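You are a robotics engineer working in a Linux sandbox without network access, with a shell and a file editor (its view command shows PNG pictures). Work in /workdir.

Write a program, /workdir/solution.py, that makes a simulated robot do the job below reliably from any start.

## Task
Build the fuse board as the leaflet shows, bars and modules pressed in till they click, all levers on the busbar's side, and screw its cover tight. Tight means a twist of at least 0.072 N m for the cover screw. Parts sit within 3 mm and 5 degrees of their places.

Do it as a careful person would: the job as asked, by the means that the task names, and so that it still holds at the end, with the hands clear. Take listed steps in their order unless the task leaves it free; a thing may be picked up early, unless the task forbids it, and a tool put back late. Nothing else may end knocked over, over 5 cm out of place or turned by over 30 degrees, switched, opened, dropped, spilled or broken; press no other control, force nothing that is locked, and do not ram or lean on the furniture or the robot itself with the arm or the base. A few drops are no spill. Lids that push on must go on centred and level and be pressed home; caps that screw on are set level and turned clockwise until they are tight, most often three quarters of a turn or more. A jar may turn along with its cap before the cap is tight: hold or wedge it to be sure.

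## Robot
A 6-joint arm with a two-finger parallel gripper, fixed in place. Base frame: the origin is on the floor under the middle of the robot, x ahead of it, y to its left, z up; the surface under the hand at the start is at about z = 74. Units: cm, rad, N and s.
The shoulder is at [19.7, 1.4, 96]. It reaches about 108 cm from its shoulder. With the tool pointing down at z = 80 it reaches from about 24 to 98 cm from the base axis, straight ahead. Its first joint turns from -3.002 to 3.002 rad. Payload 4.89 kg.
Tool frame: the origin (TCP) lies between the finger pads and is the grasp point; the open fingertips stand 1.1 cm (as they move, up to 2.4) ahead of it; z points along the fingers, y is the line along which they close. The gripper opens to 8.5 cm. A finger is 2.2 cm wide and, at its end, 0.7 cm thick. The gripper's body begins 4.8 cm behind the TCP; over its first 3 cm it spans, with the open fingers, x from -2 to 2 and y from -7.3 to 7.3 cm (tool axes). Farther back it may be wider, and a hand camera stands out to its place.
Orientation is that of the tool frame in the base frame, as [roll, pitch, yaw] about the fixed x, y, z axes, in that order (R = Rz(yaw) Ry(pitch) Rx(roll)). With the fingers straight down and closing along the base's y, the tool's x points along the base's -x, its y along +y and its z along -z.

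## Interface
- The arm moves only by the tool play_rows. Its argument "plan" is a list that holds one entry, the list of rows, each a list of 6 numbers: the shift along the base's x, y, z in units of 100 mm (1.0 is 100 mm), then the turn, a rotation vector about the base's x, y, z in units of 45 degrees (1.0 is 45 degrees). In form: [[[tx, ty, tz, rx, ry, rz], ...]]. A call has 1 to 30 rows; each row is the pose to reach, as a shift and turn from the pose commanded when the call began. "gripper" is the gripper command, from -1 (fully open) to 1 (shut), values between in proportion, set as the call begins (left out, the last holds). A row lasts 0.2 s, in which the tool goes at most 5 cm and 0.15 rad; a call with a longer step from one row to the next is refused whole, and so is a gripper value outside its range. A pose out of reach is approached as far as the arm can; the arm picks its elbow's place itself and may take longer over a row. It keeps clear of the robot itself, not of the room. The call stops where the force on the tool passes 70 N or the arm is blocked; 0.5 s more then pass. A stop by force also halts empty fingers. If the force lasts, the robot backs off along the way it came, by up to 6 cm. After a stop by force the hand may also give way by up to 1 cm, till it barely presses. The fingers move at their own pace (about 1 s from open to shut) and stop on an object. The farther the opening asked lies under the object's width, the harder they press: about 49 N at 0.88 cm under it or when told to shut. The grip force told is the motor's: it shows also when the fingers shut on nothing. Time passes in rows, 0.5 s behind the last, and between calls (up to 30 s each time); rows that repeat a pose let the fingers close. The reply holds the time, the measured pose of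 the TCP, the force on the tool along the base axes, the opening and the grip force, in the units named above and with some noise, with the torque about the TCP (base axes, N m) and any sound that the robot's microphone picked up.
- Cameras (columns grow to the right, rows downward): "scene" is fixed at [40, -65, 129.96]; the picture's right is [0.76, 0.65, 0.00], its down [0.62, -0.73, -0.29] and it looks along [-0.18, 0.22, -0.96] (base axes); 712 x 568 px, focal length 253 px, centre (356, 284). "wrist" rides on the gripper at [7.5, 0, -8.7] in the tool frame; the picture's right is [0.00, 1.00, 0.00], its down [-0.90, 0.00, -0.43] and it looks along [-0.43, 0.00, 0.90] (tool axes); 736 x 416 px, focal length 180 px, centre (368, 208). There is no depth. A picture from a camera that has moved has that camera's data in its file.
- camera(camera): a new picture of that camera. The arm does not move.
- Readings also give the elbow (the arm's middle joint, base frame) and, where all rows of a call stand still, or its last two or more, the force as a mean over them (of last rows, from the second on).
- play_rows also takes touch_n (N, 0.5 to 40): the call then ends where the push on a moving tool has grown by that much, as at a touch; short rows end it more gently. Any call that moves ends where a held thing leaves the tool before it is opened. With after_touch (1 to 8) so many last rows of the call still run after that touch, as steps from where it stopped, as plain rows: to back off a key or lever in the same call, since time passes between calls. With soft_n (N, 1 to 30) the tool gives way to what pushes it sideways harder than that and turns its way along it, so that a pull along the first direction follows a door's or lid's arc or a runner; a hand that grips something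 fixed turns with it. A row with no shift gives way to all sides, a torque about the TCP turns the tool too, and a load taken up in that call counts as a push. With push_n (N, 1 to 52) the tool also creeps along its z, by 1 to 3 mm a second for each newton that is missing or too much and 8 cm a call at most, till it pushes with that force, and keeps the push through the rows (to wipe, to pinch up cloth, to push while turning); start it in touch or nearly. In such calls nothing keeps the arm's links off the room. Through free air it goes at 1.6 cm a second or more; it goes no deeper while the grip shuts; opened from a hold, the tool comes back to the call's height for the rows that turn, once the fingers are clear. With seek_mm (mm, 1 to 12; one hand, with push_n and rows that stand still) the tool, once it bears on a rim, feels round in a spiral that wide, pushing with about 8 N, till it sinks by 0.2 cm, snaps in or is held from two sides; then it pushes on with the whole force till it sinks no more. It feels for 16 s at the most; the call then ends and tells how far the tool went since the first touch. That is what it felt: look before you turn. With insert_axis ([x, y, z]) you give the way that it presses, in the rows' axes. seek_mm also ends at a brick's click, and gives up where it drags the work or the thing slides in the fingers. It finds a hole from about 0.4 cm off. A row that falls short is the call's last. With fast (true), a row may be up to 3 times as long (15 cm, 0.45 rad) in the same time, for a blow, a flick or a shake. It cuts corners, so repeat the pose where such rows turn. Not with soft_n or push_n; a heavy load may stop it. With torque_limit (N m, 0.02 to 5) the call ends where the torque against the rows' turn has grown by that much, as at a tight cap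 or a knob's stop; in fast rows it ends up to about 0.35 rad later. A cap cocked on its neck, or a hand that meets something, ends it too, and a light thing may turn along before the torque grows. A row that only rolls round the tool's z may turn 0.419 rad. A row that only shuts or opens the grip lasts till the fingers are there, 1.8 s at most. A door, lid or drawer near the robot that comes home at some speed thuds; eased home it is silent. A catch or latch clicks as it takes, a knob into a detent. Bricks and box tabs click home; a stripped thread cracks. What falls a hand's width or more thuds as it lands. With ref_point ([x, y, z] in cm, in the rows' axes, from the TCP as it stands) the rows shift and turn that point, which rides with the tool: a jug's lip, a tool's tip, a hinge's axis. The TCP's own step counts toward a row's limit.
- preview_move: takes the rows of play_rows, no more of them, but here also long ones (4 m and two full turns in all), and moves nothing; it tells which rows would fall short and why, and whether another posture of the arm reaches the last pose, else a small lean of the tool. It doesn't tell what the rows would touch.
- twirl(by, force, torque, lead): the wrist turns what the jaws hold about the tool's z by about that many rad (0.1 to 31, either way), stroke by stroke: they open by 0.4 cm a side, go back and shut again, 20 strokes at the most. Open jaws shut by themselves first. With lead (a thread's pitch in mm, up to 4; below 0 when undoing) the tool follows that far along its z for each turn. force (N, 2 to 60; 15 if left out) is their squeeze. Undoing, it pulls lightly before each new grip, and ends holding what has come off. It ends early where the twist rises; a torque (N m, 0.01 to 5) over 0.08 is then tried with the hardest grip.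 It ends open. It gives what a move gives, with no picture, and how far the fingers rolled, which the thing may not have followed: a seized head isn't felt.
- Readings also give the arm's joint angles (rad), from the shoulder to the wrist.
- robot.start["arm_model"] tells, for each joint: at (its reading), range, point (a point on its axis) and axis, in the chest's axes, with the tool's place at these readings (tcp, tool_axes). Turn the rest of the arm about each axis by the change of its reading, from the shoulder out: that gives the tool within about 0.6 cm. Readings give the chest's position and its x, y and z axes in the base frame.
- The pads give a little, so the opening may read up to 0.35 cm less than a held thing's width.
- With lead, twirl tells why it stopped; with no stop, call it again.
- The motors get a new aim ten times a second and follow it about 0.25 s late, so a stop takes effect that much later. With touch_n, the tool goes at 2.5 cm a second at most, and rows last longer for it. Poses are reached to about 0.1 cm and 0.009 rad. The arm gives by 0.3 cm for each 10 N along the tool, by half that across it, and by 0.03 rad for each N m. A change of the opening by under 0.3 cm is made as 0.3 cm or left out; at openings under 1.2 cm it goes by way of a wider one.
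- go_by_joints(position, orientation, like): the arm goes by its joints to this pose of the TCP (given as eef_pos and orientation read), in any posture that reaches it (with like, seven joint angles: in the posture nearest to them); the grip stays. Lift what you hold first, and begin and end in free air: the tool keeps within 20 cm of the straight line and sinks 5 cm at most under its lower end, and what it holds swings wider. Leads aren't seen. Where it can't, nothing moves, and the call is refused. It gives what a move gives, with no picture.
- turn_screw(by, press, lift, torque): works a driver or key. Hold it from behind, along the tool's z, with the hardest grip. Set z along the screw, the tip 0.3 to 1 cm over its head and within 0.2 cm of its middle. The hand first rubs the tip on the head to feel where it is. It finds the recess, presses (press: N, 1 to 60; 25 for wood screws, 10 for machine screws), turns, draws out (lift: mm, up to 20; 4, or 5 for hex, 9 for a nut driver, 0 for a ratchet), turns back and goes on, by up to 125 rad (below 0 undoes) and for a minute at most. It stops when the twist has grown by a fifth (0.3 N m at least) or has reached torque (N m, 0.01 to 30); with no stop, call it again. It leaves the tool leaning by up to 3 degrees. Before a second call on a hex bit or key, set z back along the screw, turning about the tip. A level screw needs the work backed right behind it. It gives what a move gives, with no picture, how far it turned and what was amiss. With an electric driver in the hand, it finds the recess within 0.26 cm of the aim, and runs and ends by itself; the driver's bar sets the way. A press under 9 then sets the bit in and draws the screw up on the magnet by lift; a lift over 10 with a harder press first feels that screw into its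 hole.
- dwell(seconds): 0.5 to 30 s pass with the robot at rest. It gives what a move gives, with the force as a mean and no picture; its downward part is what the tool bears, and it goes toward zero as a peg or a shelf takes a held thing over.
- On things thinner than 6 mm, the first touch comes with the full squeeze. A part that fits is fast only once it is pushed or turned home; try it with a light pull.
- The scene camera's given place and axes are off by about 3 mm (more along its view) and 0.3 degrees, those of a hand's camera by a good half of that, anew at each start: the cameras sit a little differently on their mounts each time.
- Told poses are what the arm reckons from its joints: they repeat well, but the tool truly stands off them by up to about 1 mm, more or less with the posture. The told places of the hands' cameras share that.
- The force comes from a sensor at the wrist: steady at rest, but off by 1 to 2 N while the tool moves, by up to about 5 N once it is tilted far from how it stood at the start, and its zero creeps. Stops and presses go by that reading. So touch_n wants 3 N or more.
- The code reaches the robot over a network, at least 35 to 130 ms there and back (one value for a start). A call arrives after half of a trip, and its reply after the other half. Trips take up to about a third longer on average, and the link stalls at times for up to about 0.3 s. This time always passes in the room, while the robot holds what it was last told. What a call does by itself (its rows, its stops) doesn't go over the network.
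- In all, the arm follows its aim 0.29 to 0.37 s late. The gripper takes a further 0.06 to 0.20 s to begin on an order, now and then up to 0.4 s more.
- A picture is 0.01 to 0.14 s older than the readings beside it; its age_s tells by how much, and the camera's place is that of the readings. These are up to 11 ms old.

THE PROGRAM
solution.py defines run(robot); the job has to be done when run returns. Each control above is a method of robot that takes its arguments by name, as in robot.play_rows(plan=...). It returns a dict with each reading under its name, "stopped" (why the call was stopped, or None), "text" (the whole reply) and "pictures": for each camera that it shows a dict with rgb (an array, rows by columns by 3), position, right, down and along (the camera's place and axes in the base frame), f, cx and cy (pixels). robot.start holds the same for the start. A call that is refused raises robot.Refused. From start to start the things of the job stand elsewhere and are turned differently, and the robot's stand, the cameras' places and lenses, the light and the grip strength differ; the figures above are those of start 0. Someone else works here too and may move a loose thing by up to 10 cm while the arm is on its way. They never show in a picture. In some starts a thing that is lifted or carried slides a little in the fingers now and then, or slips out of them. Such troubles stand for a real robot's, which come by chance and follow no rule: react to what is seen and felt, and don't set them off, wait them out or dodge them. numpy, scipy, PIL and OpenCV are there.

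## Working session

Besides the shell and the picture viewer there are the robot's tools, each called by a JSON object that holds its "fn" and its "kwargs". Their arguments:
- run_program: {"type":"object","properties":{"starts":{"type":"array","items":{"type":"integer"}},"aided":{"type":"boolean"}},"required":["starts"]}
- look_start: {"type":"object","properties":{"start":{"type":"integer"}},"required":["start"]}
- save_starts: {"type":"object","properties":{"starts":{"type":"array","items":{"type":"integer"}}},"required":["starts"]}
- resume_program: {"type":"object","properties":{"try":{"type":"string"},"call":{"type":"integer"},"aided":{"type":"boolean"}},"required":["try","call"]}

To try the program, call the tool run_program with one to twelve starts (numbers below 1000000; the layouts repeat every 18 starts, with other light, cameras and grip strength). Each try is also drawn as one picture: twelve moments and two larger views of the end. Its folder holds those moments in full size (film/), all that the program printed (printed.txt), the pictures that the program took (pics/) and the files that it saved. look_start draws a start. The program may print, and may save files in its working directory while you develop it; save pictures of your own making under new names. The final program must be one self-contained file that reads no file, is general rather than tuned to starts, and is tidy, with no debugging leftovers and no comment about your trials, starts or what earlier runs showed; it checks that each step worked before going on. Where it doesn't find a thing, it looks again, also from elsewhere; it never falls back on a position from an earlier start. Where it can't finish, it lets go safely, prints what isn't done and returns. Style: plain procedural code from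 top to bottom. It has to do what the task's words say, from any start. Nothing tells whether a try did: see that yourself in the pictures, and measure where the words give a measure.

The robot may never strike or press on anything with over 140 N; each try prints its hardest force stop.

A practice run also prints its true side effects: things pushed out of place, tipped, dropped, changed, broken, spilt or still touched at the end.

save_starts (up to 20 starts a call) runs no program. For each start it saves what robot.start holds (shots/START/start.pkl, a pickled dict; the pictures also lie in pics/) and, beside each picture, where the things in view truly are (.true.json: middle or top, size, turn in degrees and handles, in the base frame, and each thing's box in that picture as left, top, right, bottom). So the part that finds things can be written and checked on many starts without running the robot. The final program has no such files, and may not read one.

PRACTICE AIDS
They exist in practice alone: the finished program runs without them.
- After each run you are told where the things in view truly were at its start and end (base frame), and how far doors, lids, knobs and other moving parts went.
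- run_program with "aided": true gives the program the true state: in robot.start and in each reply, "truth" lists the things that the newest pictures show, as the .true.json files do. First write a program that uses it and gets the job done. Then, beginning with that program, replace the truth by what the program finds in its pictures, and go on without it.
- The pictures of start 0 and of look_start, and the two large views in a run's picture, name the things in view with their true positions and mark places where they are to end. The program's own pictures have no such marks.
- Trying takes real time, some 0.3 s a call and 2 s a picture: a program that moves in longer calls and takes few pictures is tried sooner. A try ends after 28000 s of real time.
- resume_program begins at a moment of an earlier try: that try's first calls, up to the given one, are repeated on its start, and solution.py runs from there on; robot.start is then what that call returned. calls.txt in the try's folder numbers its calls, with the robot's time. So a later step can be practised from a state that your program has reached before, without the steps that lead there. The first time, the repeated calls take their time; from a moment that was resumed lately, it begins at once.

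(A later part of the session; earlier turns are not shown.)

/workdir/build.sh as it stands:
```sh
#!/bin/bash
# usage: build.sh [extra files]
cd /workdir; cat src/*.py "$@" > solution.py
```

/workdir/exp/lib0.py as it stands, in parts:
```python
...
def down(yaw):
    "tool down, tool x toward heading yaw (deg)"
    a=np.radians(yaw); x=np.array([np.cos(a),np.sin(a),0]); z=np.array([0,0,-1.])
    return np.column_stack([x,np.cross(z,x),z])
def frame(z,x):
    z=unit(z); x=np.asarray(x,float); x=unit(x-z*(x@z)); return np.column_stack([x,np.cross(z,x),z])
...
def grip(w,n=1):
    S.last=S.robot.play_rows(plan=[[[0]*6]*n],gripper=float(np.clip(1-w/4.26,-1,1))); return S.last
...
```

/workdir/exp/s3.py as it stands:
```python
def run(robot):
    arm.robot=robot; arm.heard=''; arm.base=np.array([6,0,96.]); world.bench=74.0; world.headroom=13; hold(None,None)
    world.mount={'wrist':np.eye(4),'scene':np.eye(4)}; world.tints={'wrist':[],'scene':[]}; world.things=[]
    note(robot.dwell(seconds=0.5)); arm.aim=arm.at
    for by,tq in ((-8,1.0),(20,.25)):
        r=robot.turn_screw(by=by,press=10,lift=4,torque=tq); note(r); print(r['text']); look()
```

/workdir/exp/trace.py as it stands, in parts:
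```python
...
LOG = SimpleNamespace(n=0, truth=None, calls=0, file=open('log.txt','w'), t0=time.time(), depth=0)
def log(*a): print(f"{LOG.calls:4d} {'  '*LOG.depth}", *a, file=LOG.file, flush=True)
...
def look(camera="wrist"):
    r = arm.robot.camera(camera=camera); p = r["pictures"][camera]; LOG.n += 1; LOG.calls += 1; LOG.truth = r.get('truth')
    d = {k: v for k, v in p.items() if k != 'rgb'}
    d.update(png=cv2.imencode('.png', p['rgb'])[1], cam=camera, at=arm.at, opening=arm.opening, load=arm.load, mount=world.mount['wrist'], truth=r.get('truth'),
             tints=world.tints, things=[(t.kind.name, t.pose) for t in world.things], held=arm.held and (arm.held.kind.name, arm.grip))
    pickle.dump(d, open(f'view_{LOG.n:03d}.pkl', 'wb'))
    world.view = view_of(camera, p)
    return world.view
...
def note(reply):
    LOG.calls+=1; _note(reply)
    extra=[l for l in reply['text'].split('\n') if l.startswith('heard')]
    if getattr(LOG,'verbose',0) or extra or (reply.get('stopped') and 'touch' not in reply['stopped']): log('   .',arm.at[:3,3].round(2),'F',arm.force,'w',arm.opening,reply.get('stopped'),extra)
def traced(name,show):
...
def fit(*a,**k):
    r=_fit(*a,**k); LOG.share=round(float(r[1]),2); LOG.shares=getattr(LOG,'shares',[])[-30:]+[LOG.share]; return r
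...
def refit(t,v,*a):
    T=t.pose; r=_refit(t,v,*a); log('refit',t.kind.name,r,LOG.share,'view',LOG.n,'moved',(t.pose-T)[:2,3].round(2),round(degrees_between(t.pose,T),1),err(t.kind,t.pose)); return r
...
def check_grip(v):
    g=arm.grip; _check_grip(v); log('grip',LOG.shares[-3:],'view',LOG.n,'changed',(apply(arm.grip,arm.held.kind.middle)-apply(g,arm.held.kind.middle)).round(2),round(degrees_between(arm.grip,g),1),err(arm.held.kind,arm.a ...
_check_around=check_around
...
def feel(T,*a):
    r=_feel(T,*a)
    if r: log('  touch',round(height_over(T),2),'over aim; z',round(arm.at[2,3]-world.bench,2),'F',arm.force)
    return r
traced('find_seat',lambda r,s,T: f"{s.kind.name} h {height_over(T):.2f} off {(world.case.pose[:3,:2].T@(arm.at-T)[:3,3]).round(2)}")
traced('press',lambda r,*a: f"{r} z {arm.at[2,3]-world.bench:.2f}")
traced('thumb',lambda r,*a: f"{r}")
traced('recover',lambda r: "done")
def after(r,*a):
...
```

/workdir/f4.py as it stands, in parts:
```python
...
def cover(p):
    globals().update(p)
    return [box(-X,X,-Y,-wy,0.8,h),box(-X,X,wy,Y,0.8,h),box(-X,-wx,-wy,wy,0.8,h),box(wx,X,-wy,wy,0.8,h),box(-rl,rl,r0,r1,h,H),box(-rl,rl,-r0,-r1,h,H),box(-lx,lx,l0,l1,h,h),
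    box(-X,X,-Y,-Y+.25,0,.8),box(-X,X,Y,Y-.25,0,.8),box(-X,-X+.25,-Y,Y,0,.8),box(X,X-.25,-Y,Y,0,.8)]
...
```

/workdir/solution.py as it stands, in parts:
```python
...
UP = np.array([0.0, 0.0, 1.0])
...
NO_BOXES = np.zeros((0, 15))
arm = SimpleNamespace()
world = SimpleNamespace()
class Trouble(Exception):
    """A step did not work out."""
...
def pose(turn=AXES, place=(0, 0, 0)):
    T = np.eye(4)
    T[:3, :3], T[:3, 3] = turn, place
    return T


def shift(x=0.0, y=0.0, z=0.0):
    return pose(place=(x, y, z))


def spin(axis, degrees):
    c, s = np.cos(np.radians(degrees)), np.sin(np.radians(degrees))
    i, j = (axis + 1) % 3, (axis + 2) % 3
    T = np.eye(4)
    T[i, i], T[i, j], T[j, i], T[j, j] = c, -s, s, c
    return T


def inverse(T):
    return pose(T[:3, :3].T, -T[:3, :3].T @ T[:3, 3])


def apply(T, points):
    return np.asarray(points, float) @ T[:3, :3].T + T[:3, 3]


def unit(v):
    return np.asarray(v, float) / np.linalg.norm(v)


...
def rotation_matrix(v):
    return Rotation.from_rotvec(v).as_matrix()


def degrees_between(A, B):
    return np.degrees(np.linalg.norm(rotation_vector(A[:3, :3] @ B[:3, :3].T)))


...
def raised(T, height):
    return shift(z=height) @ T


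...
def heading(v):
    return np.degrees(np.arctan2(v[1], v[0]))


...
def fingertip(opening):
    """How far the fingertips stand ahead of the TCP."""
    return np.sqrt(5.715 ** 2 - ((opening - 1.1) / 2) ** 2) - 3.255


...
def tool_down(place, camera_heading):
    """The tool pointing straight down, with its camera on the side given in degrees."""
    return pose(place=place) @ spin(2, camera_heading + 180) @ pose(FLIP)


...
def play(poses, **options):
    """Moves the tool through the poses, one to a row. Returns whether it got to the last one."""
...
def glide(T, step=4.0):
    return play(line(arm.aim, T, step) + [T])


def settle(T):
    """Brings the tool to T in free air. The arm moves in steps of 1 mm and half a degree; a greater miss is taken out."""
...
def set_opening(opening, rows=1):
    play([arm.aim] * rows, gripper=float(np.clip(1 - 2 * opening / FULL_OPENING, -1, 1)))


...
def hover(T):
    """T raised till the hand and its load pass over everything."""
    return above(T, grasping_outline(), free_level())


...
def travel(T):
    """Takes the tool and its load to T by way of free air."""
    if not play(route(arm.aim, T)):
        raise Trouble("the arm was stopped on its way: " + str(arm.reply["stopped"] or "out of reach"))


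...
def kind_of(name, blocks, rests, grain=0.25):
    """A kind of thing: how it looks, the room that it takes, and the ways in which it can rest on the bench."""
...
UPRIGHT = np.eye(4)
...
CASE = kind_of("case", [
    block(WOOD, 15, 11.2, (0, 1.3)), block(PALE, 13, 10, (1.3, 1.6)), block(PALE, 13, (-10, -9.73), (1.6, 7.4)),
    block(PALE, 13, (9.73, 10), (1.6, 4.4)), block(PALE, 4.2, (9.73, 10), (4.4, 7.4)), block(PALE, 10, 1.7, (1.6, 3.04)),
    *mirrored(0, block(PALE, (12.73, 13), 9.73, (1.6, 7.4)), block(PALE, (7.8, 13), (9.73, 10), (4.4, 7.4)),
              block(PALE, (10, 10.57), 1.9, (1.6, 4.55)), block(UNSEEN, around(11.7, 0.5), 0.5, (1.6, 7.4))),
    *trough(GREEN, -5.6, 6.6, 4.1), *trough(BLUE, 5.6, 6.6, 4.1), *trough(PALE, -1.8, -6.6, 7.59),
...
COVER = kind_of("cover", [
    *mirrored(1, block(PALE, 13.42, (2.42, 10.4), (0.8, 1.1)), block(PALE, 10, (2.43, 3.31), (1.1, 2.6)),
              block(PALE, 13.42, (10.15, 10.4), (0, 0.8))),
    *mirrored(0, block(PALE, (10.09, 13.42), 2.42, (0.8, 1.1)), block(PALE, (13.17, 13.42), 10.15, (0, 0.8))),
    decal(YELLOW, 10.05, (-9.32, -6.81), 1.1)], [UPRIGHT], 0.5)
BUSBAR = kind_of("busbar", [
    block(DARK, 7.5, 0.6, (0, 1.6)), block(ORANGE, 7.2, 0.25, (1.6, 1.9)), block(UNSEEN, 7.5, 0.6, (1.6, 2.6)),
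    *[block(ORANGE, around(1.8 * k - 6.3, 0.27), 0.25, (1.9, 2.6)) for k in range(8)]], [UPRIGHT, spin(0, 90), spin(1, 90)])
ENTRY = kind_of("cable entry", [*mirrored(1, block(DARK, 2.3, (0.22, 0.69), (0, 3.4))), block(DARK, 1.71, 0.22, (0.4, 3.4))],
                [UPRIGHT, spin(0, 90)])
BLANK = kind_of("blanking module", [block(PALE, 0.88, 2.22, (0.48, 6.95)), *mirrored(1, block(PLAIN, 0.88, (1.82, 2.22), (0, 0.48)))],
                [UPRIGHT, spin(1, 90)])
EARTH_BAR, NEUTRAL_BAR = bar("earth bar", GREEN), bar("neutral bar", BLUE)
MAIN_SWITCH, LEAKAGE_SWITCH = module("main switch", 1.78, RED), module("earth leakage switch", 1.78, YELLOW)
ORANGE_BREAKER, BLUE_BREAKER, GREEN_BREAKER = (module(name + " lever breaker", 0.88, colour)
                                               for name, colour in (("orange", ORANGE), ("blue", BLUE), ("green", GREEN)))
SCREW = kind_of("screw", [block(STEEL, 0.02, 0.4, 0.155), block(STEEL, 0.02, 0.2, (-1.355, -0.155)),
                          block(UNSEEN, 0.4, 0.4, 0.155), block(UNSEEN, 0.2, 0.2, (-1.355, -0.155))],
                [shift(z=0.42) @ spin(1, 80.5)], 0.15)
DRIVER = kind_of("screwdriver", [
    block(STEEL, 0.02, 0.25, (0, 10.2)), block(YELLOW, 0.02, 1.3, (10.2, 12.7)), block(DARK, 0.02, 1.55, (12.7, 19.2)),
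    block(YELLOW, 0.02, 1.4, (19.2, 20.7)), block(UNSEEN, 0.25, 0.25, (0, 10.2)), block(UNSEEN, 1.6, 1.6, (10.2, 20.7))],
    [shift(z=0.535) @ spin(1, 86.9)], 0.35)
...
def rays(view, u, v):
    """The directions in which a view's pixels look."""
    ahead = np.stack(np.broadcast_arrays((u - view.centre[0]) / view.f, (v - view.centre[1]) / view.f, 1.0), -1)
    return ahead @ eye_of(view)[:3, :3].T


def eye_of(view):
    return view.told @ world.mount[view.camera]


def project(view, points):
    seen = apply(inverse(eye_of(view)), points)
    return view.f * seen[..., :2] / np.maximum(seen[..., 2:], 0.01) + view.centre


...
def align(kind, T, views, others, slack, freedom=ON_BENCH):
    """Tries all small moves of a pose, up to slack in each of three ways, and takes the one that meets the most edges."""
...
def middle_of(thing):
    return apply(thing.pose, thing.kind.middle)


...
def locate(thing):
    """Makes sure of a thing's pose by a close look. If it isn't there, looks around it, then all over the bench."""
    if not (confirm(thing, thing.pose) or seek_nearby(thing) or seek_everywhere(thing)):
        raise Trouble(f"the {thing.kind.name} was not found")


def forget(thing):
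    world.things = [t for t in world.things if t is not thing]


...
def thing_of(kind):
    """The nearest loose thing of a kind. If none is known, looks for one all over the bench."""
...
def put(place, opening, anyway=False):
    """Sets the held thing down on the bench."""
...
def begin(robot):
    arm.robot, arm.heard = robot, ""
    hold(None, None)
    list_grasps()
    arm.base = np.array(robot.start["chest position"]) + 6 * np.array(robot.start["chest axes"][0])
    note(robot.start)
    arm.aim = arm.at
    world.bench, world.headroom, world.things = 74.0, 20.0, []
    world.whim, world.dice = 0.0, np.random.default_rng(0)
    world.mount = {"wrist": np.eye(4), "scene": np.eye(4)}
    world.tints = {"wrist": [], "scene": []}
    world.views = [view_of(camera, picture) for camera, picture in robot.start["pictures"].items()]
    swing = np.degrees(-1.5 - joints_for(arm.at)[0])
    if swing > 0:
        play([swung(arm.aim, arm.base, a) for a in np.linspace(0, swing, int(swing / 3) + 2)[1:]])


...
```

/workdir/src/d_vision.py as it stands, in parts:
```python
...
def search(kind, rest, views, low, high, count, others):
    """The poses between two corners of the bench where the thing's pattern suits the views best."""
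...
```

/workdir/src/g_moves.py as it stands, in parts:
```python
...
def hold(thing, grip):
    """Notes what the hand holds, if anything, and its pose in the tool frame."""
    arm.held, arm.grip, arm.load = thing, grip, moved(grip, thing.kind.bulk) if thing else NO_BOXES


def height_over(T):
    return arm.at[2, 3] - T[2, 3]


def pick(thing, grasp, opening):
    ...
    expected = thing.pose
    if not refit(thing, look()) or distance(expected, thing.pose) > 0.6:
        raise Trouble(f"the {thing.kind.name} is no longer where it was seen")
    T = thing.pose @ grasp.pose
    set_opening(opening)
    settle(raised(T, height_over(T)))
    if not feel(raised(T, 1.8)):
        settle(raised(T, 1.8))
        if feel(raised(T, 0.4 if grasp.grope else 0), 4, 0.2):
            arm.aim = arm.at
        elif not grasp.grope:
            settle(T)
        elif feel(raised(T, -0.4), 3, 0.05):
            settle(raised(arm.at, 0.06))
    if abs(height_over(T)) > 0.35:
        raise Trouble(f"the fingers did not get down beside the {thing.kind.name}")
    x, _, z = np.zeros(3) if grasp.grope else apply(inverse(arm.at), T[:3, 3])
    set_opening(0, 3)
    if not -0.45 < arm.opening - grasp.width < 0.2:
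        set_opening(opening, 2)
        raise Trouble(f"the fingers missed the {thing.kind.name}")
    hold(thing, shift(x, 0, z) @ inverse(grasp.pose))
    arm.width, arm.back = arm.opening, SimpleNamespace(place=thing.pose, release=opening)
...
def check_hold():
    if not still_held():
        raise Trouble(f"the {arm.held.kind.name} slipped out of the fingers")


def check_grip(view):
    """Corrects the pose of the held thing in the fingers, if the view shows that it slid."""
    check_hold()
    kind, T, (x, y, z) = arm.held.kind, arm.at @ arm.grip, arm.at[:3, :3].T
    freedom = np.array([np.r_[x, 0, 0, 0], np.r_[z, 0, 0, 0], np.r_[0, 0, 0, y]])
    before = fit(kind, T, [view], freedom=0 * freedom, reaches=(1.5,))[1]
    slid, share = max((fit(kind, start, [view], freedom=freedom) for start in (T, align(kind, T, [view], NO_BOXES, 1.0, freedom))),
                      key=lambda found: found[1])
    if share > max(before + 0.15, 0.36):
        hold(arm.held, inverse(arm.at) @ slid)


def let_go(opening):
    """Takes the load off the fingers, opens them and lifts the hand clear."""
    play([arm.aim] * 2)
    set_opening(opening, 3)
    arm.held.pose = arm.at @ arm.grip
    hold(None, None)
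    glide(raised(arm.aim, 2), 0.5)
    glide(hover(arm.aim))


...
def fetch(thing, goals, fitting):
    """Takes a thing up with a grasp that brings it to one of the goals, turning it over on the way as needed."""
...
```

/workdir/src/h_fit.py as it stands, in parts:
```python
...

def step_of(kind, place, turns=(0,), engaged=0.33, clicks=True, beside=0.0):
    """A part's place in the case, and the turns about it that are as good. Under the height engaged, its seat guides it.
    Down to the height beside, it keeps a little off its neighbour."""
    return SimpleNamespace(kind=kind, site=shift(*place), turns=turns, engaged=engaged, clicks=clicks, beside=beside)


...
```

```bash
cd /workdir && python - <<'EOF'
s=open('src/g_moves.py').read()
old=s[s.index('def check_grip(view):'):s.index('def let_go')]
new='''def check_grip(view):
    """Corrects the pose of the held thing in the fingers. A slide is taken for true only if it suits the view much better."""
    check_hold()
    kind, twists = arm.held.kind, np.kron(np.eye(2), arm.at[:3, :3].T)
    T, share = fit(kind, arm.at @ arm.grip, [view], freedom=twists[:2])
    slid, better = fit(kind, align(kind, T, [view], NO_BOXES, 1.0, twists[::2]), [view], freedom=twists[[0, 1, 2, 4]])
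    if max(share, better - 0.1) > 0.4:
        hold(arm.held, inverse(arm.at) @ (slid if better > share + 0.2 else T))


'''
s=s.replace(old,new)
s=s.replace('''        if feel(raised(T, 0.4 if grasp.grope else 0), 4, 0.2):
            arm.aim = arm.at
        elif not grasp.grope:
            settle(T)
        elif feel(raised(T, -0.4), 3, 0.05):
            settle(raised(arm.at, 0.06))
''','''        if not feel(raised(T, 0.4 * grasp.grope), 4, 0.2) and grasp.grope and feel(raised(T, -0.4), 3, 0.05):
            glide(raised(arm.aim, 0.06))
''')
open('src/g_moves.py','w').write(s)

s=open('src/h_fit.py').read()
a=s.index('def step_of')
s=s[:a]+'''def step_of(kind, place, turns=(0,), rim=0.0, engaged=0.3, beside=0.0):
    """A part's place in the case, and the turns about it that are as good. A part that clicks has a rim so high round its seat.
    Under the height engaged, its seat guides it. Down to the height beside, it keeps a little off its neighbour."""
    return SimpleNamespace(kind=kind, site=shift(*place), turns=turns, rim=rim, engaged=engaged, beside=beside)


EITHER_WAY = (0, 180)
COVER_TOP, SCREW_X = 7.7, 11.7
STEPS = [step_of(BUSBAR, (-1.8, -6.6, 3.25), EITHER_WAY, 0.45),
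         step_of(NEUTRAL_BAR, (5.6, 6.6, 3.25), EITHER_WAY, 0.45),
         step_of(EARTH_BAR, (-5.6, 6.6, 3.25), EITHER_WAY, 0.45),
         *[step_of(ENTRY, (x, 9.865, 4.0), EITHER_WAY, engaged=2.4) for x in (6, -6)],
         *[step_of(kind, (x + 0.05, 0, 2.5), rim=0.54, beside=1.2) for kind, x in (
             (MAIN_SWITCH, 8.07), (LEAKAGE_SWITCH, 4.48), (ORANGE_BREAKER, 1.8), (ORANGE_BREAKER, 0), (BLUE_BREAKER, -1.8),
             (BLUE_BREAKER, -3.6), (GREEN_BREAKER, -5.4), (GREEN_BREAKER, -7.2))],
         step_of(BLANK, (-8.99, 0, 2.5), EITHER_WAY, 0.54, beside=2.6),
         step_of(COVER, (0, 0, 6.6), engaged=0.5),
         *[step_of(SCREW, (x, 0, COVER_TOP + 0.85), range(0, 360, 15), engaged=0.1) for x in (SCREW_X, -SCREW_X)]]
TAPS = sorted(((0.13 * (i + j % 2 / 2), 0.11 * j) for i in range(-4, 4) for j in range(-3, 4)), key=lambda o: np.hypot(*o))[:31]


def along_case(T, x, y=0.0):
    return shift(*world.case.pose[:3, :2] @ (x, y)) @ T


def tap(T, lift, depth=0.3):
    """Lifts the held thing, takes it over the tool pose T and lowers it till it touches. Gives the height reached."""
    if lift and feel(raised(arm.aim, lift), 10):
        raise Trouble(f"the {arm.held.kind.name} is stuck")
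    settle(raised(T, arm.aim[2, 3] - T[2, 3]))
    feel(raised(T, -depth), 4, 0.1)
    check_hold()
    return height_over(T)


def press(most, depth):
    """Pushes down step by step, till it clicks, the force is reached or the tool is lower by depth; then eases off."""
    play([arm.aim] * 3)
    arm.heard, start, force = "", arm.at, arm.force[2]
    while arm.force[2] - force < most and -height_over(start) < depth and "snap" not in arm.heard:
        if not play([raised(arm.aim, -0.2)] * 3):
            break
    glide(raised(arm.aim, max(0, height_over(arm.aim) - 0.05)), 0.3)
    return "snap" in arm.heard


def seat(step, T):
    """Lowers the held part to the tool pose T and presses it home. Where it lands on a rim, tries again a little to each side."""
    start, engaged = along_case(T, -0.25 * bool(step.beside)), step.engaged
    settle(raised(start, height_over(T)))
    lift = 0.5 * feel(raised(start, max(step.beside, engaged + 1.2)))
    if step.rim:
        height, lift = tap(along_case(T, -0.05 * bool(step.beside), 0.45), lift, 0.6), 0.4
        engaged = height - 0.2 if height < step.rim + 0.7 else engaged
    for x, y in TAPS:
        height = tap(along_case(T, x, y), lift, 0 if step.kind is SCREW else 0.6 - min(engaged, 0.3))
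        if height < engaged:
            if step.kind is SCREW or press(52 if step.rim else 15, height + 0.6) or not step.rim and height_over(T) < 0.3:
                return
            if step.rim and feel(raised(arm.aim, 0.4), 4, 0.1):
                glide(raised(arm.aim, -0.1))
                return
        lift = max(0.3, step.engaged + 0.6 - height_over(T)) if step.kind is not SCREW else 0.4
    raise Trouble(f"the {step.kind.name} did not go into its place")


def install(step):
    """Brings a part to its place in the case and presses it home."""
    case, thing = world.case, thing_of(step.kind)
    if world.whim:
        locate(case)
    transfer = fetch(thing, [case.pose @ step.site @ spin(2, turn) for turn in step.turns], True)
    site = inverse(case.pose) @ transfer.place
    travel(hover(transfer.place @ inverse(arm.grip)))
    view = look()
    check_grip(view)
    if not refit(case, view):
        raise Trouble("the case is no longer where it was seen")
    seat(step, case.pose @ site @ inverse(arm.grip))
    let_go(transfer.release)
    forget(thing)
    blocks = [(colour, bounds + step.site[:3, 3]) for colour, bounds in step.kind.blocks if step.kind is not SCREW]
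    case.kind = kind_of("case", case.kind.blocks + blocks, [UPRIGHT], CASE.grain)
'''
open('src/h_fit.py','w').write(s)

s=open('exp/trace.py').read()
s=s.replace("(reply.get('stopped') and 'touch' not in reply['stopped'])","(reply.get('stopped') and 'as was asked' not in reply['stopped']) or 'out of reach' in reply['text']")
s=s.replace("LOG.shares[-3:]","LOG.shares[-2:]")
a=s.index("traced('find_seat'"); b=s.index("traced('recover'")
s=s[:a]+'''traced('seat',lambda r,s,T: f"{s.kind.name} h {height_over(T):.2f} off {(world.case.pose[:3,:2].T@(arm.at-T)[:3,3]).round(2)}")
traced('press',lambda r,*a: f"{r} z {arm.at[2,3]-world.bench:.2f}")
traced('tap',lambda r,T,*a: f"{r:.2f} at {apply(inverse(world.case.pose),apply(arm.at@arm.grip,(0,0,0))).round(2)} F {arm.force}")
'''+s[b:]
s=s.replace("    if r: log('  touch'","    if r and sys._getframe(1).f_code.co_name!='tap': log('  touch'")
s+='''
_persist=persist
def persist(job,*d):
    n=[0]
    def job2(*d):
        n[0]+=1
        if n[0]>3 or time.time()-LOG.t0>5400: raise SystemError('gave up (debug)')
        return job(*d)
    return _persist(job2,*d)
'''
open('exp/trace.py','w').write(s)
EOF
grep -n "def pick" -A24 src/g_moves.py | head -30; ./build.sh exp/trace.py; python -c "
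exec(open('solution.py').read()); print(np.round(TAPS,2).tolist())"; rm -f log.txt
```

```text
14:def pick(thing, grasp, opening):
15-    """Takes a thing off the bench, after a last look at it."""
16-    set_opening(FULL_OPENING)
17-    travel(hover(thing.pose @ grasp.pose))
18-    expected = thing.pose
19-    if not refit(thing, look()) or distance(expected, thing.pose) > 0.6:
20-        raise Trouble(f"the {thing.kind.name} is no longer where it was seen")
21-    T = thing.pose @ grasp.pose
22-    set_opening(opening)
23-    settle(raised(T, height_over(T)))
24-    if not feel(raised(T, 1.8)):
25-        settle(raised(T, 1.8))
26-        if not feel(raised(T, 0.4 * grasp.grope), 4, 0.2) and grasp.grope and feel(raised(T, -0.4), 3, 0.05):
27-            glide(raised(arm.aim, 0.06))
28-    if abs(height_over(T)) > 0.35:
29-        raise Trouble(f"the fingers did not get down beside the {thing.kind.name}")
30-    x, _, z = np.zeros(3) if grasp.grope else apply(inverse(arm.at), T[:3, 3])
31-    set_opening(0, 3)
32-    if not -0.45 < arm.opening - grasp.width < 0.2:
33-        set_opening(opening, 2)
34-        raise Trouble(f"the fingers missed the {thing.kind.name}")
35-    hold(thing, shift(x, 0, z) @ inverse(grasp.pose))
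36-    arm.width, arm.back = arm.opening, SimpleNamespace(place=thing.pose, release=opening)
37-    glide(raised(arm.aim, 2), 0.5)
38-    check_hold()
[[0.0, 0.0], [-0.06, -0.11], [-0.06, 0.11], [0.06, -0.11], [0.06, 0.11], [-0.13, 0.0], [0.13, 0.0], [0.0, -0.22], [0.0, 0.22], [-0.2, -0.11], [-0.2, 0.11], [0.2, -0.11], [0.2, 0.11], [-0.13, -0.22], [-0.13, 0.22], [0.13, -0.22], [0.13, 0.22], [-0.26, 0.0], [0.26, 0.0], [-0.06, -0.33], [-0.06, 0.33], [0.06, -0.33], [0.06, 0.33], [-0.26, -0.22], [-0.26, 0.22], [0.26, -0.22], [0.26, 0.22], [-0.32, -0.11], [-0.32, 0.11], [0.32, -0.11], [0.32, 0.11]]
```

```bash
cd /workdir && python - <<'EOF'
s=open('src/h_fit.py').read()
a=s.index('def tap('); b=s.index('def install')
s=s[:a]+'''def tap(T, depth):
    """Lifts the held thing a little, takes it over the tool pose T and lowers it till it touches. Gives the height reached."""
    settle(raised(T, arm.aim[2, 3] - T[2, 3]))
    feel(raised(T, -depth), 4, 0.1)
    check_hold()
    return height_over(T)


def is_fast(lift):
    """Lifts the held thing. Returns whether something holds it back."""
    fast = feel(raised(arm.aim, lift), 5, 0.1)
    if fast:
        glide(raised(arm.aim, -0.1))
    return fast


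def press(most):
    """Pushes down step by step, till it clicks or the force is reached, then eases off. Returns whether it clicked."""
    play([arm.aim] * 3)
    arm.heard, start, force = "", arm.at, arm.force[2]
    while arm.force[2] - force < most and height_over(start) > -0.8 and "snap" not in arm.heard:
        if not play([raised(arm.aim, -0.2)] * 3):
            break
    glide(raised(arm.aim, max(0, height_over(arm.aim) - 0.05)), 0.3)
    return "snap" in arm.heard


def click_in(step, T):
    """Feels for the rim beside the seat, then for a spot where the part sinks under the rim, and presses it there."""
    for x in (0, 0.1, 0.2, -0.1, -0.2):
        rim = tap(along_case(T, x, 0.45), 0.6)
        glide(raised(arm.aim, 0.3))
        if rim < step.rim + 0.7:
            break
    else:
        return False
    for dx, y in dict.fromkeys((dx * (not step.beside), y) for dx, y in TAPS):
        if tap(along_case(T, x + dx, y), 0.6) < rim - 0.2 and (press(52) or is_fast(0.4)):
            return True
        glide(raised(arm.aim, rim + 0.3 - height_over(T)), 0.5)
    return False


def slide_in(step, T):
    """Feels for a spot where the part sinks into its place, and makes sure that it is all the way down."""
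    for x, y in TAPS:
        height = tap(along_case(T, x, y), 0.6 * (step.kind is not SCREW))
        if height < step.rim and step.kind is not SCREW:
            press(15)
        if height_over(T) < 0.15 + 0.2 * (step.kind is not SCREW):
            return True
        glide(raised(arm.aim, max(0.3, step.rim - height_over(T))), 0.5)
    return False


def seat(step, T):
    """Lowers the held part towards the tool pose T and brings it home."""
    start = along_case(T, -0.25 * bool(step.beside))
    settle(raised(start, height_over(T)))
    if feel(raised(start, max(step.beside, step.rim + 1.0))):
        glide(raised(arm.aim, 0.4))
    if not (click_in if step.clicks else slide_in)(step, T):
        raise Trouble(f"the {step.kind.name} did not go into its place")


'''+s[b:]
a=s.index('def step_of'); b=s.index('TAPS =')
s=s[:a]+'''def step_of(kind, place, turns, rim, clicks=True, beside=0.0):
    """A part's place in the case, the turns about it that are as good, and how much higher the part rests when it misses its seat.
    Down to the height beside, it keeps a little off its neighbour."""
    return SimpleNamespace(kind=kind, site=shift(*place), turns=turns, rim=rim, clicks=clicks, beside=beside)


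EITHER_WAY = (0, 180)
COVER_TOP, SCREW_X = 7.7, 11.7
STEPS = [step_of(BUSBAR, (-1.8, -6.6, 3.25), EITHER_WAY, 0.45),
         step_of(NEUTRAL_BAR, (5.6, 6.6, 3.25), EITHER_WAY, 0.45),
         step_of(EARTH_BAR, (-5.6, 6.6, 3.25), EITHER_WAY, 0.45),
         *[step_of(ENTRY, (x, 9.865, 4.0), EITHER_WAY, 2.8, clicks=False) for x in (6, -6)],
         *[step_of(kind, (x, 0, 2.5), [0], 0.54, beside=1.2) for kind, x in (
             (MAIN_SWITCH, 8.12), (LEAKAGE_SWITCH, 4.53), (ORANGE_BREAKER, 1.85), (ORANGE_BREAKER, 0.05), (BLUE_BREAKER, -1.75),
             (BLUE_BREAKER, -3.55), (GREEN_BREAKER, -5.35), (GREEN_BREAKER, -7.15))],
         step_of(BLANK, (-9.0, 0, 2.5), EITHER_WAY, 0.54, beside=2.6),
         step_of(COVER, (0, 0, 6.6), [0], 0.6, clicks=False),
         *[step_of(SCREW, (x, 0, COVER_TOP + 0.85), range(0, 360, 15), 0.8, clicks=False) for x in (SCREW_X, -SCREW_X)]]
'''+s[b:]
s=s.replace('"""Lifts the held thing a little, takes it over','"""Takes the held thing over')
open('src/h_fit.py','w').write(s)
EOF
cat > src/i_screw.py <<'EOF'


# ---------------------------------------------------------------- driving the screws

TIGHT = 0.072


def driver_pivot():
    """The point between the pads that the held screwdriver's axis passes through, in the tool frame."""
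    return np.array([0, 0, fingertip(arm.width) - 0.9])


def hold_driver(tip, length):
    """Notes that the held screwdriver points at a place in the tool frame, and how far its tip is from the pivot."""
    back = unit(driver_pivot() - tip)
    x = unit(np.cross(arm.grip[:3, 1], back))
    hold(arm.held, pose(np.column_stack([x, np.cross(back, x), back]), driver_pivot() - length * back))


def driver_length():
    return np.linalg.norm(arm.grip[:3, 3] - driver_pivot())


def see_tip(view):
    """Corrects the screwdriver's grip from the end of its shaft, a thin dark line before the pale cover."""
    left, top = np.int32(project(view, apply(arm.at, arm.grip[:3, 3]))) - (14, 22)
    light = cv2.resize(view.rgb[top:top + 36, left:left + 29].mean(2), None, fx=4, fy=4, interpolation=cv2.INTER_CUBIC)
    dark = 1 - light / cv2.morphologyEx(light, cv2.MORPH_CLOSE, np.ones((1, 33)))
    labels = cv2.connectedComponents(np.uint8(dark > 0.12))[1]
    shaft = dark * (labels == np.bincount(labels.ravel(), dark.ravel() * (dark > 0.12)).argmax())
    rows = np.flatnonzero(shaft.max(1) > 0.12)
    if len(rows) < 20 or rows[0] == 0:
        raise Trouble("the screwdriver's tip was not seen")
    end = np.argmax(shaft.max(1) > 0.5 * shaft[rows[0]:rows[0] + 14].max())
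    column = np.average(np.arange(shaft.shape[1]), weights=shaft[end:end + 14].sum(0))
    eye = inverse(arm.at) @ eye_of(view)
    way, off = unit(rays(view, left + (column - 1.5) / 4, top + (end - 1.5) / 4) @ arm.at[:3, :3]), eye[:3, 3] - driver_pivot()
    far = np.sqrt((way @ off) ** 2 - off @ off + driver_length() ** 2) - way @ off
    hold_driver(eye[:3, 3] + far * way, driver_length())


def over_cover(x, y, height):
    """The tool pose that holds the screwdriver upright so high over a spot of the cover, turned as it is now."""
    back = (arm.aim @ arm.grip)[:3, 2]
    turn = rotation_matrix(np.cross(back, UP)) @ arm.aim[:3, :3]
    return pose(turn, apply(world.case.pose, (x, y, COVER_TOP + height)) - turn @ arm.grip[:3, 3])


def stand_on_cover():
    """Sets the screwdriver upright on the plain half of the cover, and so finds where its tip is."""
    check_hold()
    settle(over_cover(0, 6.8, 3))
    view = look()
    see_tip(view)
    if not refit(world.case, view):
        raise Trouble("the case is no longer where it was seen")
    T = over_cover(0, 6.8, 0)
    settle(raised(T, 2.5))
    if not feel(raised(T, -2), 4, 0.15):
        raise Trouble("the screwdriver did not meet the cover")
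    hold_driver(arm.grip[:3, 3], driver_length() + height_over(T))


def swivel(lean):
    """Lets the screwdriver turn between the loosened fingers, its tip on the cover, till it leans so many degrees off the tool's axis."""
    for _ in range(4):
        stand_on_cover()
        back, pivot = arm.grip[:3, 2], pose(place=driver_pivot())
        turn = np.degrees(np.arctan2(-back[0], -back[2])) - lean
        if abs(turn) < 1.2:
            break
        set_opening(arm.opening - 0.28, 3)
        glide(raised(arm.aim, -0.55), 0.3)
        start, upright = arm.aim, arm.at @ arm.grip
        play([start @ pivot @ spin(1, a) @ inverse(pivot) for a in np.linspace(0, turn, 3 + int(abs(turn) / 2))])
        set_opening(0, 3)
        hold_driver(apply(inverse(arm.at), upright[:3, 3]), driver_length())
        glide(raised(arm.aim, 2), 0.5)
    glide(raised(arm.aim, 2), 0.5)


def drive(x):
    """Turns one screw till the twist is well over what counts as tight, with its head down on the cover."""
    hole, misses = apply(world.case.pose, (x, 0, COVER_TOP)), 0
    for _ in range(20):
        turn = tool_down((0, 0, 0), heading(arm.base - hole))[:3, :3]
        dx, dy = 1.6 * np.array(TAPS[misses % 7])
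        T = pose(turn, hole + (dx, dy, 0) - turn @ arm.grip[:3, 3])
        glide(raised(arm.aim, 1.5), 0.5)
        settle(raised(T, 3))
        settle(raised(T, 1.2))
        unloaded = arm.reply["torque"][2]
        note(arm.robot.turn_screw(by=60, press=10, lift=4, torque=3 * TIGHT))
        arm.aim = arm.at
        check_hold()
        twist, height = abs(arm.reply["torque"][2] - unloaded), apply(arm.at, arm.grip[:3, 3])[2] - hole[2]
        print(f"{twist:.2f} {height:.2f}", {k: v for k, v in arm.reply.items() if k in ("turned", "stopped")}, arm.reply["text"].split("chest axes")[1][60:])
        if twist > 1.5 * TIGHT and height < 0.3:
            glide(raised(arm.aim, 3), 0.5)
            return
    raise Trouble("a screw did not get tight")


def tighten():
    """Takes the screwdriver up, turns it in line with the tool, and drives both screws home."""
    case, driver = world.case, thing_of(DRIVER)
    locate(case)
    goals = [case.pose @ shift(0, 6.8, COVER_TOP + 3) @ spin(2, turn) for turn in range(0, 360, 15)]
    transfer = fetch(driver, goals, True)
    travel(transfer.place @ inverse(arm.grip))
    lean, azimuth = np.degrees(np.arctan2(*-arm.grip[::2, 2])), arm.aim
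    for x in (SCREW_X, -SCREW_X):
        swivel(0)
        drive(x)
    glide(hover(arm.aim))
    travel(azimuth @ spin(1, lean))
    swivel(lean)
    put(arm.back.place, arm.back.release)


def put_back(home):
    driver = thing_of(DRIVER)
    transfer = fetch(driver, [home], False)
    put(transfer.place, transfer.release)
    locate(driver)
    if np.linalg.norm(middle_of(driver) - apply(home, DRIVER.middle)) > 3 or degrees_between(driver.pose, home) > 20:
        raise Trouble("the screwdriver rolled off its place")
EOF
./build.sh exp/trace.py; python -m pyflakes solution.py 2>/dev/null | head
```

```text
(no output)
```

```bash
cd /workdir
cat > sumlog.py <<'EOF'
import sys,re,glob
for d in sys.argv[1:]:
    L=open(d+'/log.txt').read().split('\n'); out=[]; taps=0; picks=0
    for l in L:
        if re.search(r'\d\s+tap ',l): taps+=1
        if re.search(r'\d\s+pick \w.* w ',l): picks+=1
        if 'TROUBLE' in l and not re.search(r'\d\s+(install|survey|tighten|put_back) TROUBLE',l): continue
        if 'TROUBLE' in l: out.append('\n   !!'+re.sub(r'\s+',' ',l)[:90]+'\n  ')
        m=re.search(r'(\d+)\s+\w+ DONE (.*?) ?t \d+ real (\d+)',l)
        if m: out.append(f"{''.join(w[:2] for w in m.group(2).split())}@{m.group(1)}:{picks}p{taps}t"); taps=picks=0; real=m.group(3)
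    print(d,' '.join(out),'real',real if out else '')
    print('  >',open(d+'/printed.txt').read().strip().split('\n')[-1][:150])
EOF
```

```text
(no output)
```

{"fn": "run_program", "kwargs": {"starts": [54,58,61,65], "aided": true}}

```text
start 54: the program crashed; ended at 2299 s after 1128 calls; force stops 0; side effects: none; picture: runs/033_start54/film.png
truly, at the start (base frame, cm): fuse board case middle [63.1, -48.6, 77.7], turned 126.0 degrees; cable entry middle [54.0, -28.2, 75.7], turned -23.0 degrees; cable entry middle [68.0, -10.4, 75.7], turned 38.0 degrees; fuse board cover middle [85.8, -29.3, 75.3], turned -132.0 degrees; earth bar middle [20.3, -69.7, 74.6], turned 73.0 degrees; neutral bar middle [14.8, -64.8, 74.6], turned 38.0 degrees; busbar middle [45.0, -35.2, 75.3], turned -138.0 degrees; main switch middle [32.8, -51.9, 75.8], turned 105.0 degrees; earth leakage switch middle [32.7, -86.7, 75.8], turned -102.0 degrees; orange lever breaker middle [30.7, -67.8, 77.9], turned -133.0 degrees; orange lever breaker middle [42.9, -59.6, 77.9], turned -122.0 degrees; blue lever breaker middle [52.2, -62.1, 77.9], turned -132.0 degrees; blue lever breaker middle [44.4, -71.5, 77.9], turned -148.0 degrees; green lever breaker middle [48.7, -84.2, 77.9], turned -166.0 degrees; green lever breaker middle [37.9, -63.3, 77.9], turned -145.0 degrees; blanking module middle [65.5, -23.0, 74.9], turned 29.0 degrees
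truly, at the end (base frame, cm): fuse board case middle [63.1, -48.5, 77.7], turned 126.0 degrees; cable entry middle [51.6, -49.5, 79.7], turned -55.0 degrees; cable entry middle [58.7, -59.1, 79.7], turned -54.0 degrees; fuse board cover middle [63.0, -48.4, 81.9], turned 126.0 degrees; main switch middle [58.3, -41.9, 80.4], turned 126.0 degrees; earth leakage switch middle [60.4, -44.8, 80.4], turned 126.0 degrees; orange lever breaker middle [63.1, -48.5, 80.4], turned 126.0 degrees; orange lever breaker middle [62.0, -47.0, 80.4], turned 126.0 degrees; blue lever breaker middle [64.1, -49.9, 80.4], turned 126.0 degrees; blue lever breaker middle [65.2, -51.4, 80.4], turned 126.0 degrees; green lever breaker middle [67.3, -54.3, 80.4], turned 126.0 degrees; green lever breaker middle [66.2, -52.9, 80.4], turned 126.0 degrees; blanking module middle [68.3, -55.8, 80.0], turned 126.0 degrees; cover screw middle [80.1, 1.0, 74.3], turned 75.0 degrees; yellow screwdriver middle [82.1, -11.3, 75.5], turned -131.0 degrees; screw holder middle [77.8, -6.4, 74.6], turned -135.0 degrees
Trouble: the busbar is no longer where it was seen.
Trouble: the neutral bar did not go into its place.
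Trouble: the neutral bar did not go into its place.
Trouble: the arm was stopped on its way: stopped in row 4: the held thing left the tool; the commanded pose is now the measured one.
Trouble: the blanking module did not go into its place.
Trouble: there is no way to take the screw.
Trouble: there is no way to take the screw.
Trouble: there is no way to take the screw.
Traceback (most recent call last):
  File "solution.py", line 1455, in run
    persist(job, *details)
    ~~~~~~~^^^^^^^^^^^^^^^
  File "solution.py", line 1537, in persist
    return _persist(job2,*d)
  File "solution.py", line 1443, in persist
    return job(*details)
  File "solution.py", line 1535, in job2
    if n[0]>3 or time.time()-LOG.t0>5400: raise SystemError('gave up (debug)')
                                          ^^^^^^^^^^^^^^^^^^^^^^^^^^^^^^^^^^^^
SystemError: gave up (debug)

start 58: the program crashed; ended at 977 s after 539 calls; force stops 0; side effects: none; picture: runs/033_start58/film.png
truly, at the start (base frame, cm): fuse board case middle [65.4, -38.3, 77.7], turned -134.0 degrees; cable entry middle [45.1, -35.2, 75.7], turned -117.0 degrees; cable entry middle [52.3, -23.3, 75.7], turned 178.0 degrees; fuse board cover middle [91.9, -19.6, 75.3], turned -138.0 degrees; earth bar middle [19.9, -64.3, 74.6], turned 5.0 degrees; neutral bar middle [55.7, -77.4, 74.6], turned -55.0 degrees; busbar middle [33.8, -48.7, 74.6], turned -159.0 degrees; main switch middle [52.5, -53.6, 77.9], turned 52.0 degrees; earth leakage switch middle [58.4, -67.5, 75.8], turned -57.0 degrees; orange lever breaker middle [29.8, -67.5, 77.9], turned -132.0 degrees; orange lever breaker middle [48.0, -58.6, 77.9], turned -134.0 degrees; blue lever breaker middle [41.2, -58.2, 77.9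], turned -132.0 degrees; blue lever breaker middle [36.8, -76.9, 77.9], turned -101.0 degrees; green lever breaker middle [45.3, -67.8, 77.9], turned -140.0 degrees; green lever breaker middle [34.3, -63.4, 77.9], turned -131.0 degrees; blanking module middle [58.2, -17.7, 74.9], turned -130.0 degrees
truly, at the end (base frame, cm): fuse board case middle [65.4, -38.2, 77.7], turned -134.0 degrees; cable entry middle [45.1, -35.2, 75.7], turned -117.0 degrees; cable entry middle [52.3, -23.3, 75.7], turned 178.0 degrees; fuse board cover middle [91.9, -19.6, 75.3], turned -138.0 degrees; earth bar middle [19.9, -64.3, 74.6], turned 5.0 degrees; neutral bar middle [71.0, -12.7, 75.2], turned -66.0 degrees; busbar middle [62.0, -32.5, 78.5], turned 46.0 degrees; main switch middle [52.5, -53.6, 77.9], turned 52.0 degrees; earth leakage switch middle [58.4, -67.5, 75.8], turned -57.0 degrees; orange lever breaker middle [29.8, -67.5, 77.9], turned -132.0 degrees; orange lever breaker middle [48.0, -58.6, 77.9], turned -134.0 degrees; blue lever breaker middle [41.2, -58.2, 77.9], turned -132.0 degrees; blue lever breaker middle [36.8, -76.9, 77.9], turned -101.0 degrees; green lever breaker middle [45.3, -67.8, 77.9], turned -140.0 degrees; green lever breaker middle [34.3, -63.4, 77.9], turned -131.0 degrees; blanking module middle [58.2, -17.7, 74.9], turned -130.0 degrees
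Trouble: the neutral bar did not go into its place.
Trouble: the neutral bar did not go into its place.
Trouble: the neutral bar did not go into its place.
Traceback (most recent call last):
  File "solution.py", line 1455, in run
    persist(job, *details)
    ~~~~~~~^^^^^^^^^^^^^^^
  File "solution.py", line 1537, in persist
    return _persist(job2,*d)
  File "solution.py", line 1443, in persist
    return job(*details)
  File "solution.py", line 1535, in job2
    if n[0]>3 or time.time()-LOG.t0>5400: raise SystemError('gave up (debug)')
                                          ^^^^^^^^^^^^^^^^^^^^^^^^^^^^^^^^^^^^
SystemError: gave up (debug)

start 61: the program crashed; ended at 1344 s after 732 calls; force stops 0; side effects: none; picture: runs/033_start61/film.png
truly, at the start (base frame, cm): fuse board case middle [57.8, -34.9, 77.7], turned -143.0 degrees; cable entry middle [63.7, -8.5, 75.7], turned -113.0 degrees; cable entry middle [50.7, -13.2, 75.7], turned 140.0 degrees; fuse board cover middle [89.2, -7.9, 75.3], turned 38.0 degrees; earth bar middle [27.3, -44.6, 74.6], turned -48.0 degrees; neutral bar middle [13.2, -54.6, 74.6], turned -170.0 degrees; busbar middle [40.2, -24.6, 74.6], turned 50.0 degrees; main switch middle [32.5, -39.8, 77.9], turned -148.0 degrees; earth leakage switch middle [23.8, -71.1, 75.8], turned 88.0 degrees; orange lever breaker middle [27.4, -57.4, 77.9], turned -133.0 degrees; orange lever breaker middle [42.0, -47.5, 77.9], turned -117.0 degrees; blue lever breaker middle [37.3, -49.9, 77.9], turned -127.0 degrees; blue lever breaker middle [49.5, -67.6, 77.9], turned -148.0 degrees; green lever breaker middle [34.8, -67.6, 77.9], turned -103.0 degrees; green lever breaker middle [36.0, -59.4, 77.9], turned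 -145.0 degrees; blanking module middle [56.5, -5.5, 74.9], turned -2.0 degrees
truly, at the end (base frame, cm): fuse board case middle [57.7, -34.9, 77.7], turned -143.0 degrees; cable entry middle [63.7, -8.5, 75.7], turned -113.0 degrees; cable entry middle [50.7, -13.2, 75.7], turned 140.0 degrees; fuse board cover middle [89.2, -7.9, 75.3], turned 38.0 degrees; earth bar middle [12.2, -57.1, 75.2], turned -162.0 degrees; neutral bar middle [57.2, -43.5, 78.5], turned 38.0 degrees; busbar middle [55.3, -28.7, 78.5], turned -143.0 degrees; main switch middle [32.5, -39.8, 77.9], turned -148.0 degrees; earth leakage switch middle [23.8, -71.1, 75.8], turned 88.0 degrees; orange lever breaker middle [27.4, -57.4, 77.9], turned -133.0 degrees; orange lever breaker middle [42.0, -47.5, 77.9], turned -117.0 degrees; blue lever breaker middle [37.3, -49.9, 77.9], turned -127.0 degrees; blue lever breaker middle [49.5, -67.6, 77.9], turned -148.0 degrees; green lever breaker middle [34.8, -67.6, 77.9], turned -103.0 degrees; green lever breaker middle [36.0, -59.4, 77.9], turned -145.0 degrees; blanking module middle [56.5, -5.5, 74.9], turned -2.0 degrees
Trouble: the busbar did not go into its place.
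Trouble: the earth bar did not go into its place.
Trouble: the earth bar did not go into its place.
Trouble: the earth bar did not go into its place.
Traceback (most recent call last):
  File "solution.py", line 1455, in run
    persist(job, *details)
    ~~~~~~~^^^^^^^^^^^^^^^
  File "solution.py", line 1537, in persist
    return _persist(job2,*d)
  File "solution.py", line 1443, in persist
    return job(*details)
  File "solution.py", line 1535, in job2
    if n[0]>3 or time.time()-LOG.t0>5400: raise SystemError('gave up (debug)')
                                          ^^^^^^^^^^^^^^^^^^^^^^^^^^^^^^^^^^^^
SystemError: gave up (debug)

start 65: the program crashed; ended at 1564 s after 779 calls; force stops 0; side effects: none; picture: runs/033_start65/film.png
truly, at the start (base frame, cm): fuse board case middle [63.4, -35.5, 77.7], turned -135.0 degrees; cable entry middle [44.9, -30.2, 75.7], turned 119.0 degrees; cable entry middle [94.0, 8.0, 75.7], turned -126.0 degrees; fuse board cover middle [93.4, -17.3, 75.3], turned -143.0 degrees; earth bar middle [40.4, -38.5, 74.6], turned 127.0 degrees; neutral bar middle [33.8, -82.2, 74.6], turned 63.0 degrees; busbar middle [48.4, -49.5, 74.6], turned -63.0 degrees; main switch middle [23.6, -55.5, 75.8], turned -49.0 degrees; earth leakage switch middle [66.8, -57.2, 75.8], turned 117.0 degrees; orange lever breaker middle [34.1, -63.8, 77.9], turned -139.0 degrees; orange lever breaker middle [48.2, -61.2, 77.9], turned -107.0 degrees; blue lever breaker middle [37.6, -50.8, 77.9], turned -118.0 degrees; blue lever breaker middle [41.7, -73.9, 77.9], turned -136.0 degrees; green lever breaker middle [45.1, -68.8, 77.9], turned -157.0 degrees; green lever breaker middle [37.0, -57.9, 77.9], turned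 -137.0 degrees; blanking module middle [59.8, -15.9, 74.9], turned -124.0 degrees
truly, at the end (base frame, cm): fuse board case middle [63.4, -35.4, 77.7], turned -135.0 degrees; cable entry middle [66.2, -46.6, 79.7], turned 45.0 degrees; cable entry middle [74.6, -38.2, 79.7], turned -135.0 degrees; fuse board cover middle [93.4, -17.3, 75.3], turned -143.0 degrees; earth bar middle [72.1, -36.1, 78.5], turned -135.0 degrees; neutral bar middle [64.1, -44.0, 78.5], turned 45.0 degrees; busbar middle [60.2, -29.6, 78.5], turned 45.0 degrees; main switch middle [57.7, -41.1, 80.4], turned -135.0 degrees; earth leakage switch middle [60.3, -38.6, 80.4], turned -135.0 degrees; orange lever breaker middle [62.2, -36.7, 80.4], turned -135.0 degrees; orange lever breaker middle [53.8, -54.6, 74.9], turned 73.0 degrees; blue lever breaker middle [37.6, -50.8, 77.9], turned -118.0 degrees; blue lever breaker middle [41.7, -73.9, 77.9], turned -136.0 degrees; green lever breaker middle [45.1, -68.8, 77.9], turned -157.0 degrees; green lever breaker middle [37.0, -57.9, 77.9], turned -137.0 degrees; blanking module middle [59.8, -15.9, 74.9], turned -124.0 degrees
Trouble: the arm was stopped on its way: stopped in row 10: the held thing left the tool; the commanded pose is now the measured one.
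Trouble: the case was not found.
Trouble: the case was not found.
Traceback (most recent call last):
  File "solution.py", line 1455, in run
    persist(job, *details)
    ~~~~~~~^^^^^^^^^^^^^^^
  File "solution.py", line 1537, in persist
    return _persist(job2,*d)
  File "solution.py", line 1443, in persist
    return job(*details)
  File "solution.py", line 1535, in job2
    if n[0]>3 or time.time()-LOG.t0>5400: raise SystemError('gave up (debug)')
                                          ^^^^^^^^^^^^^^^^^^^^^^^^^^^^^^^^^^^^
SystemError: gave up (debug)
```

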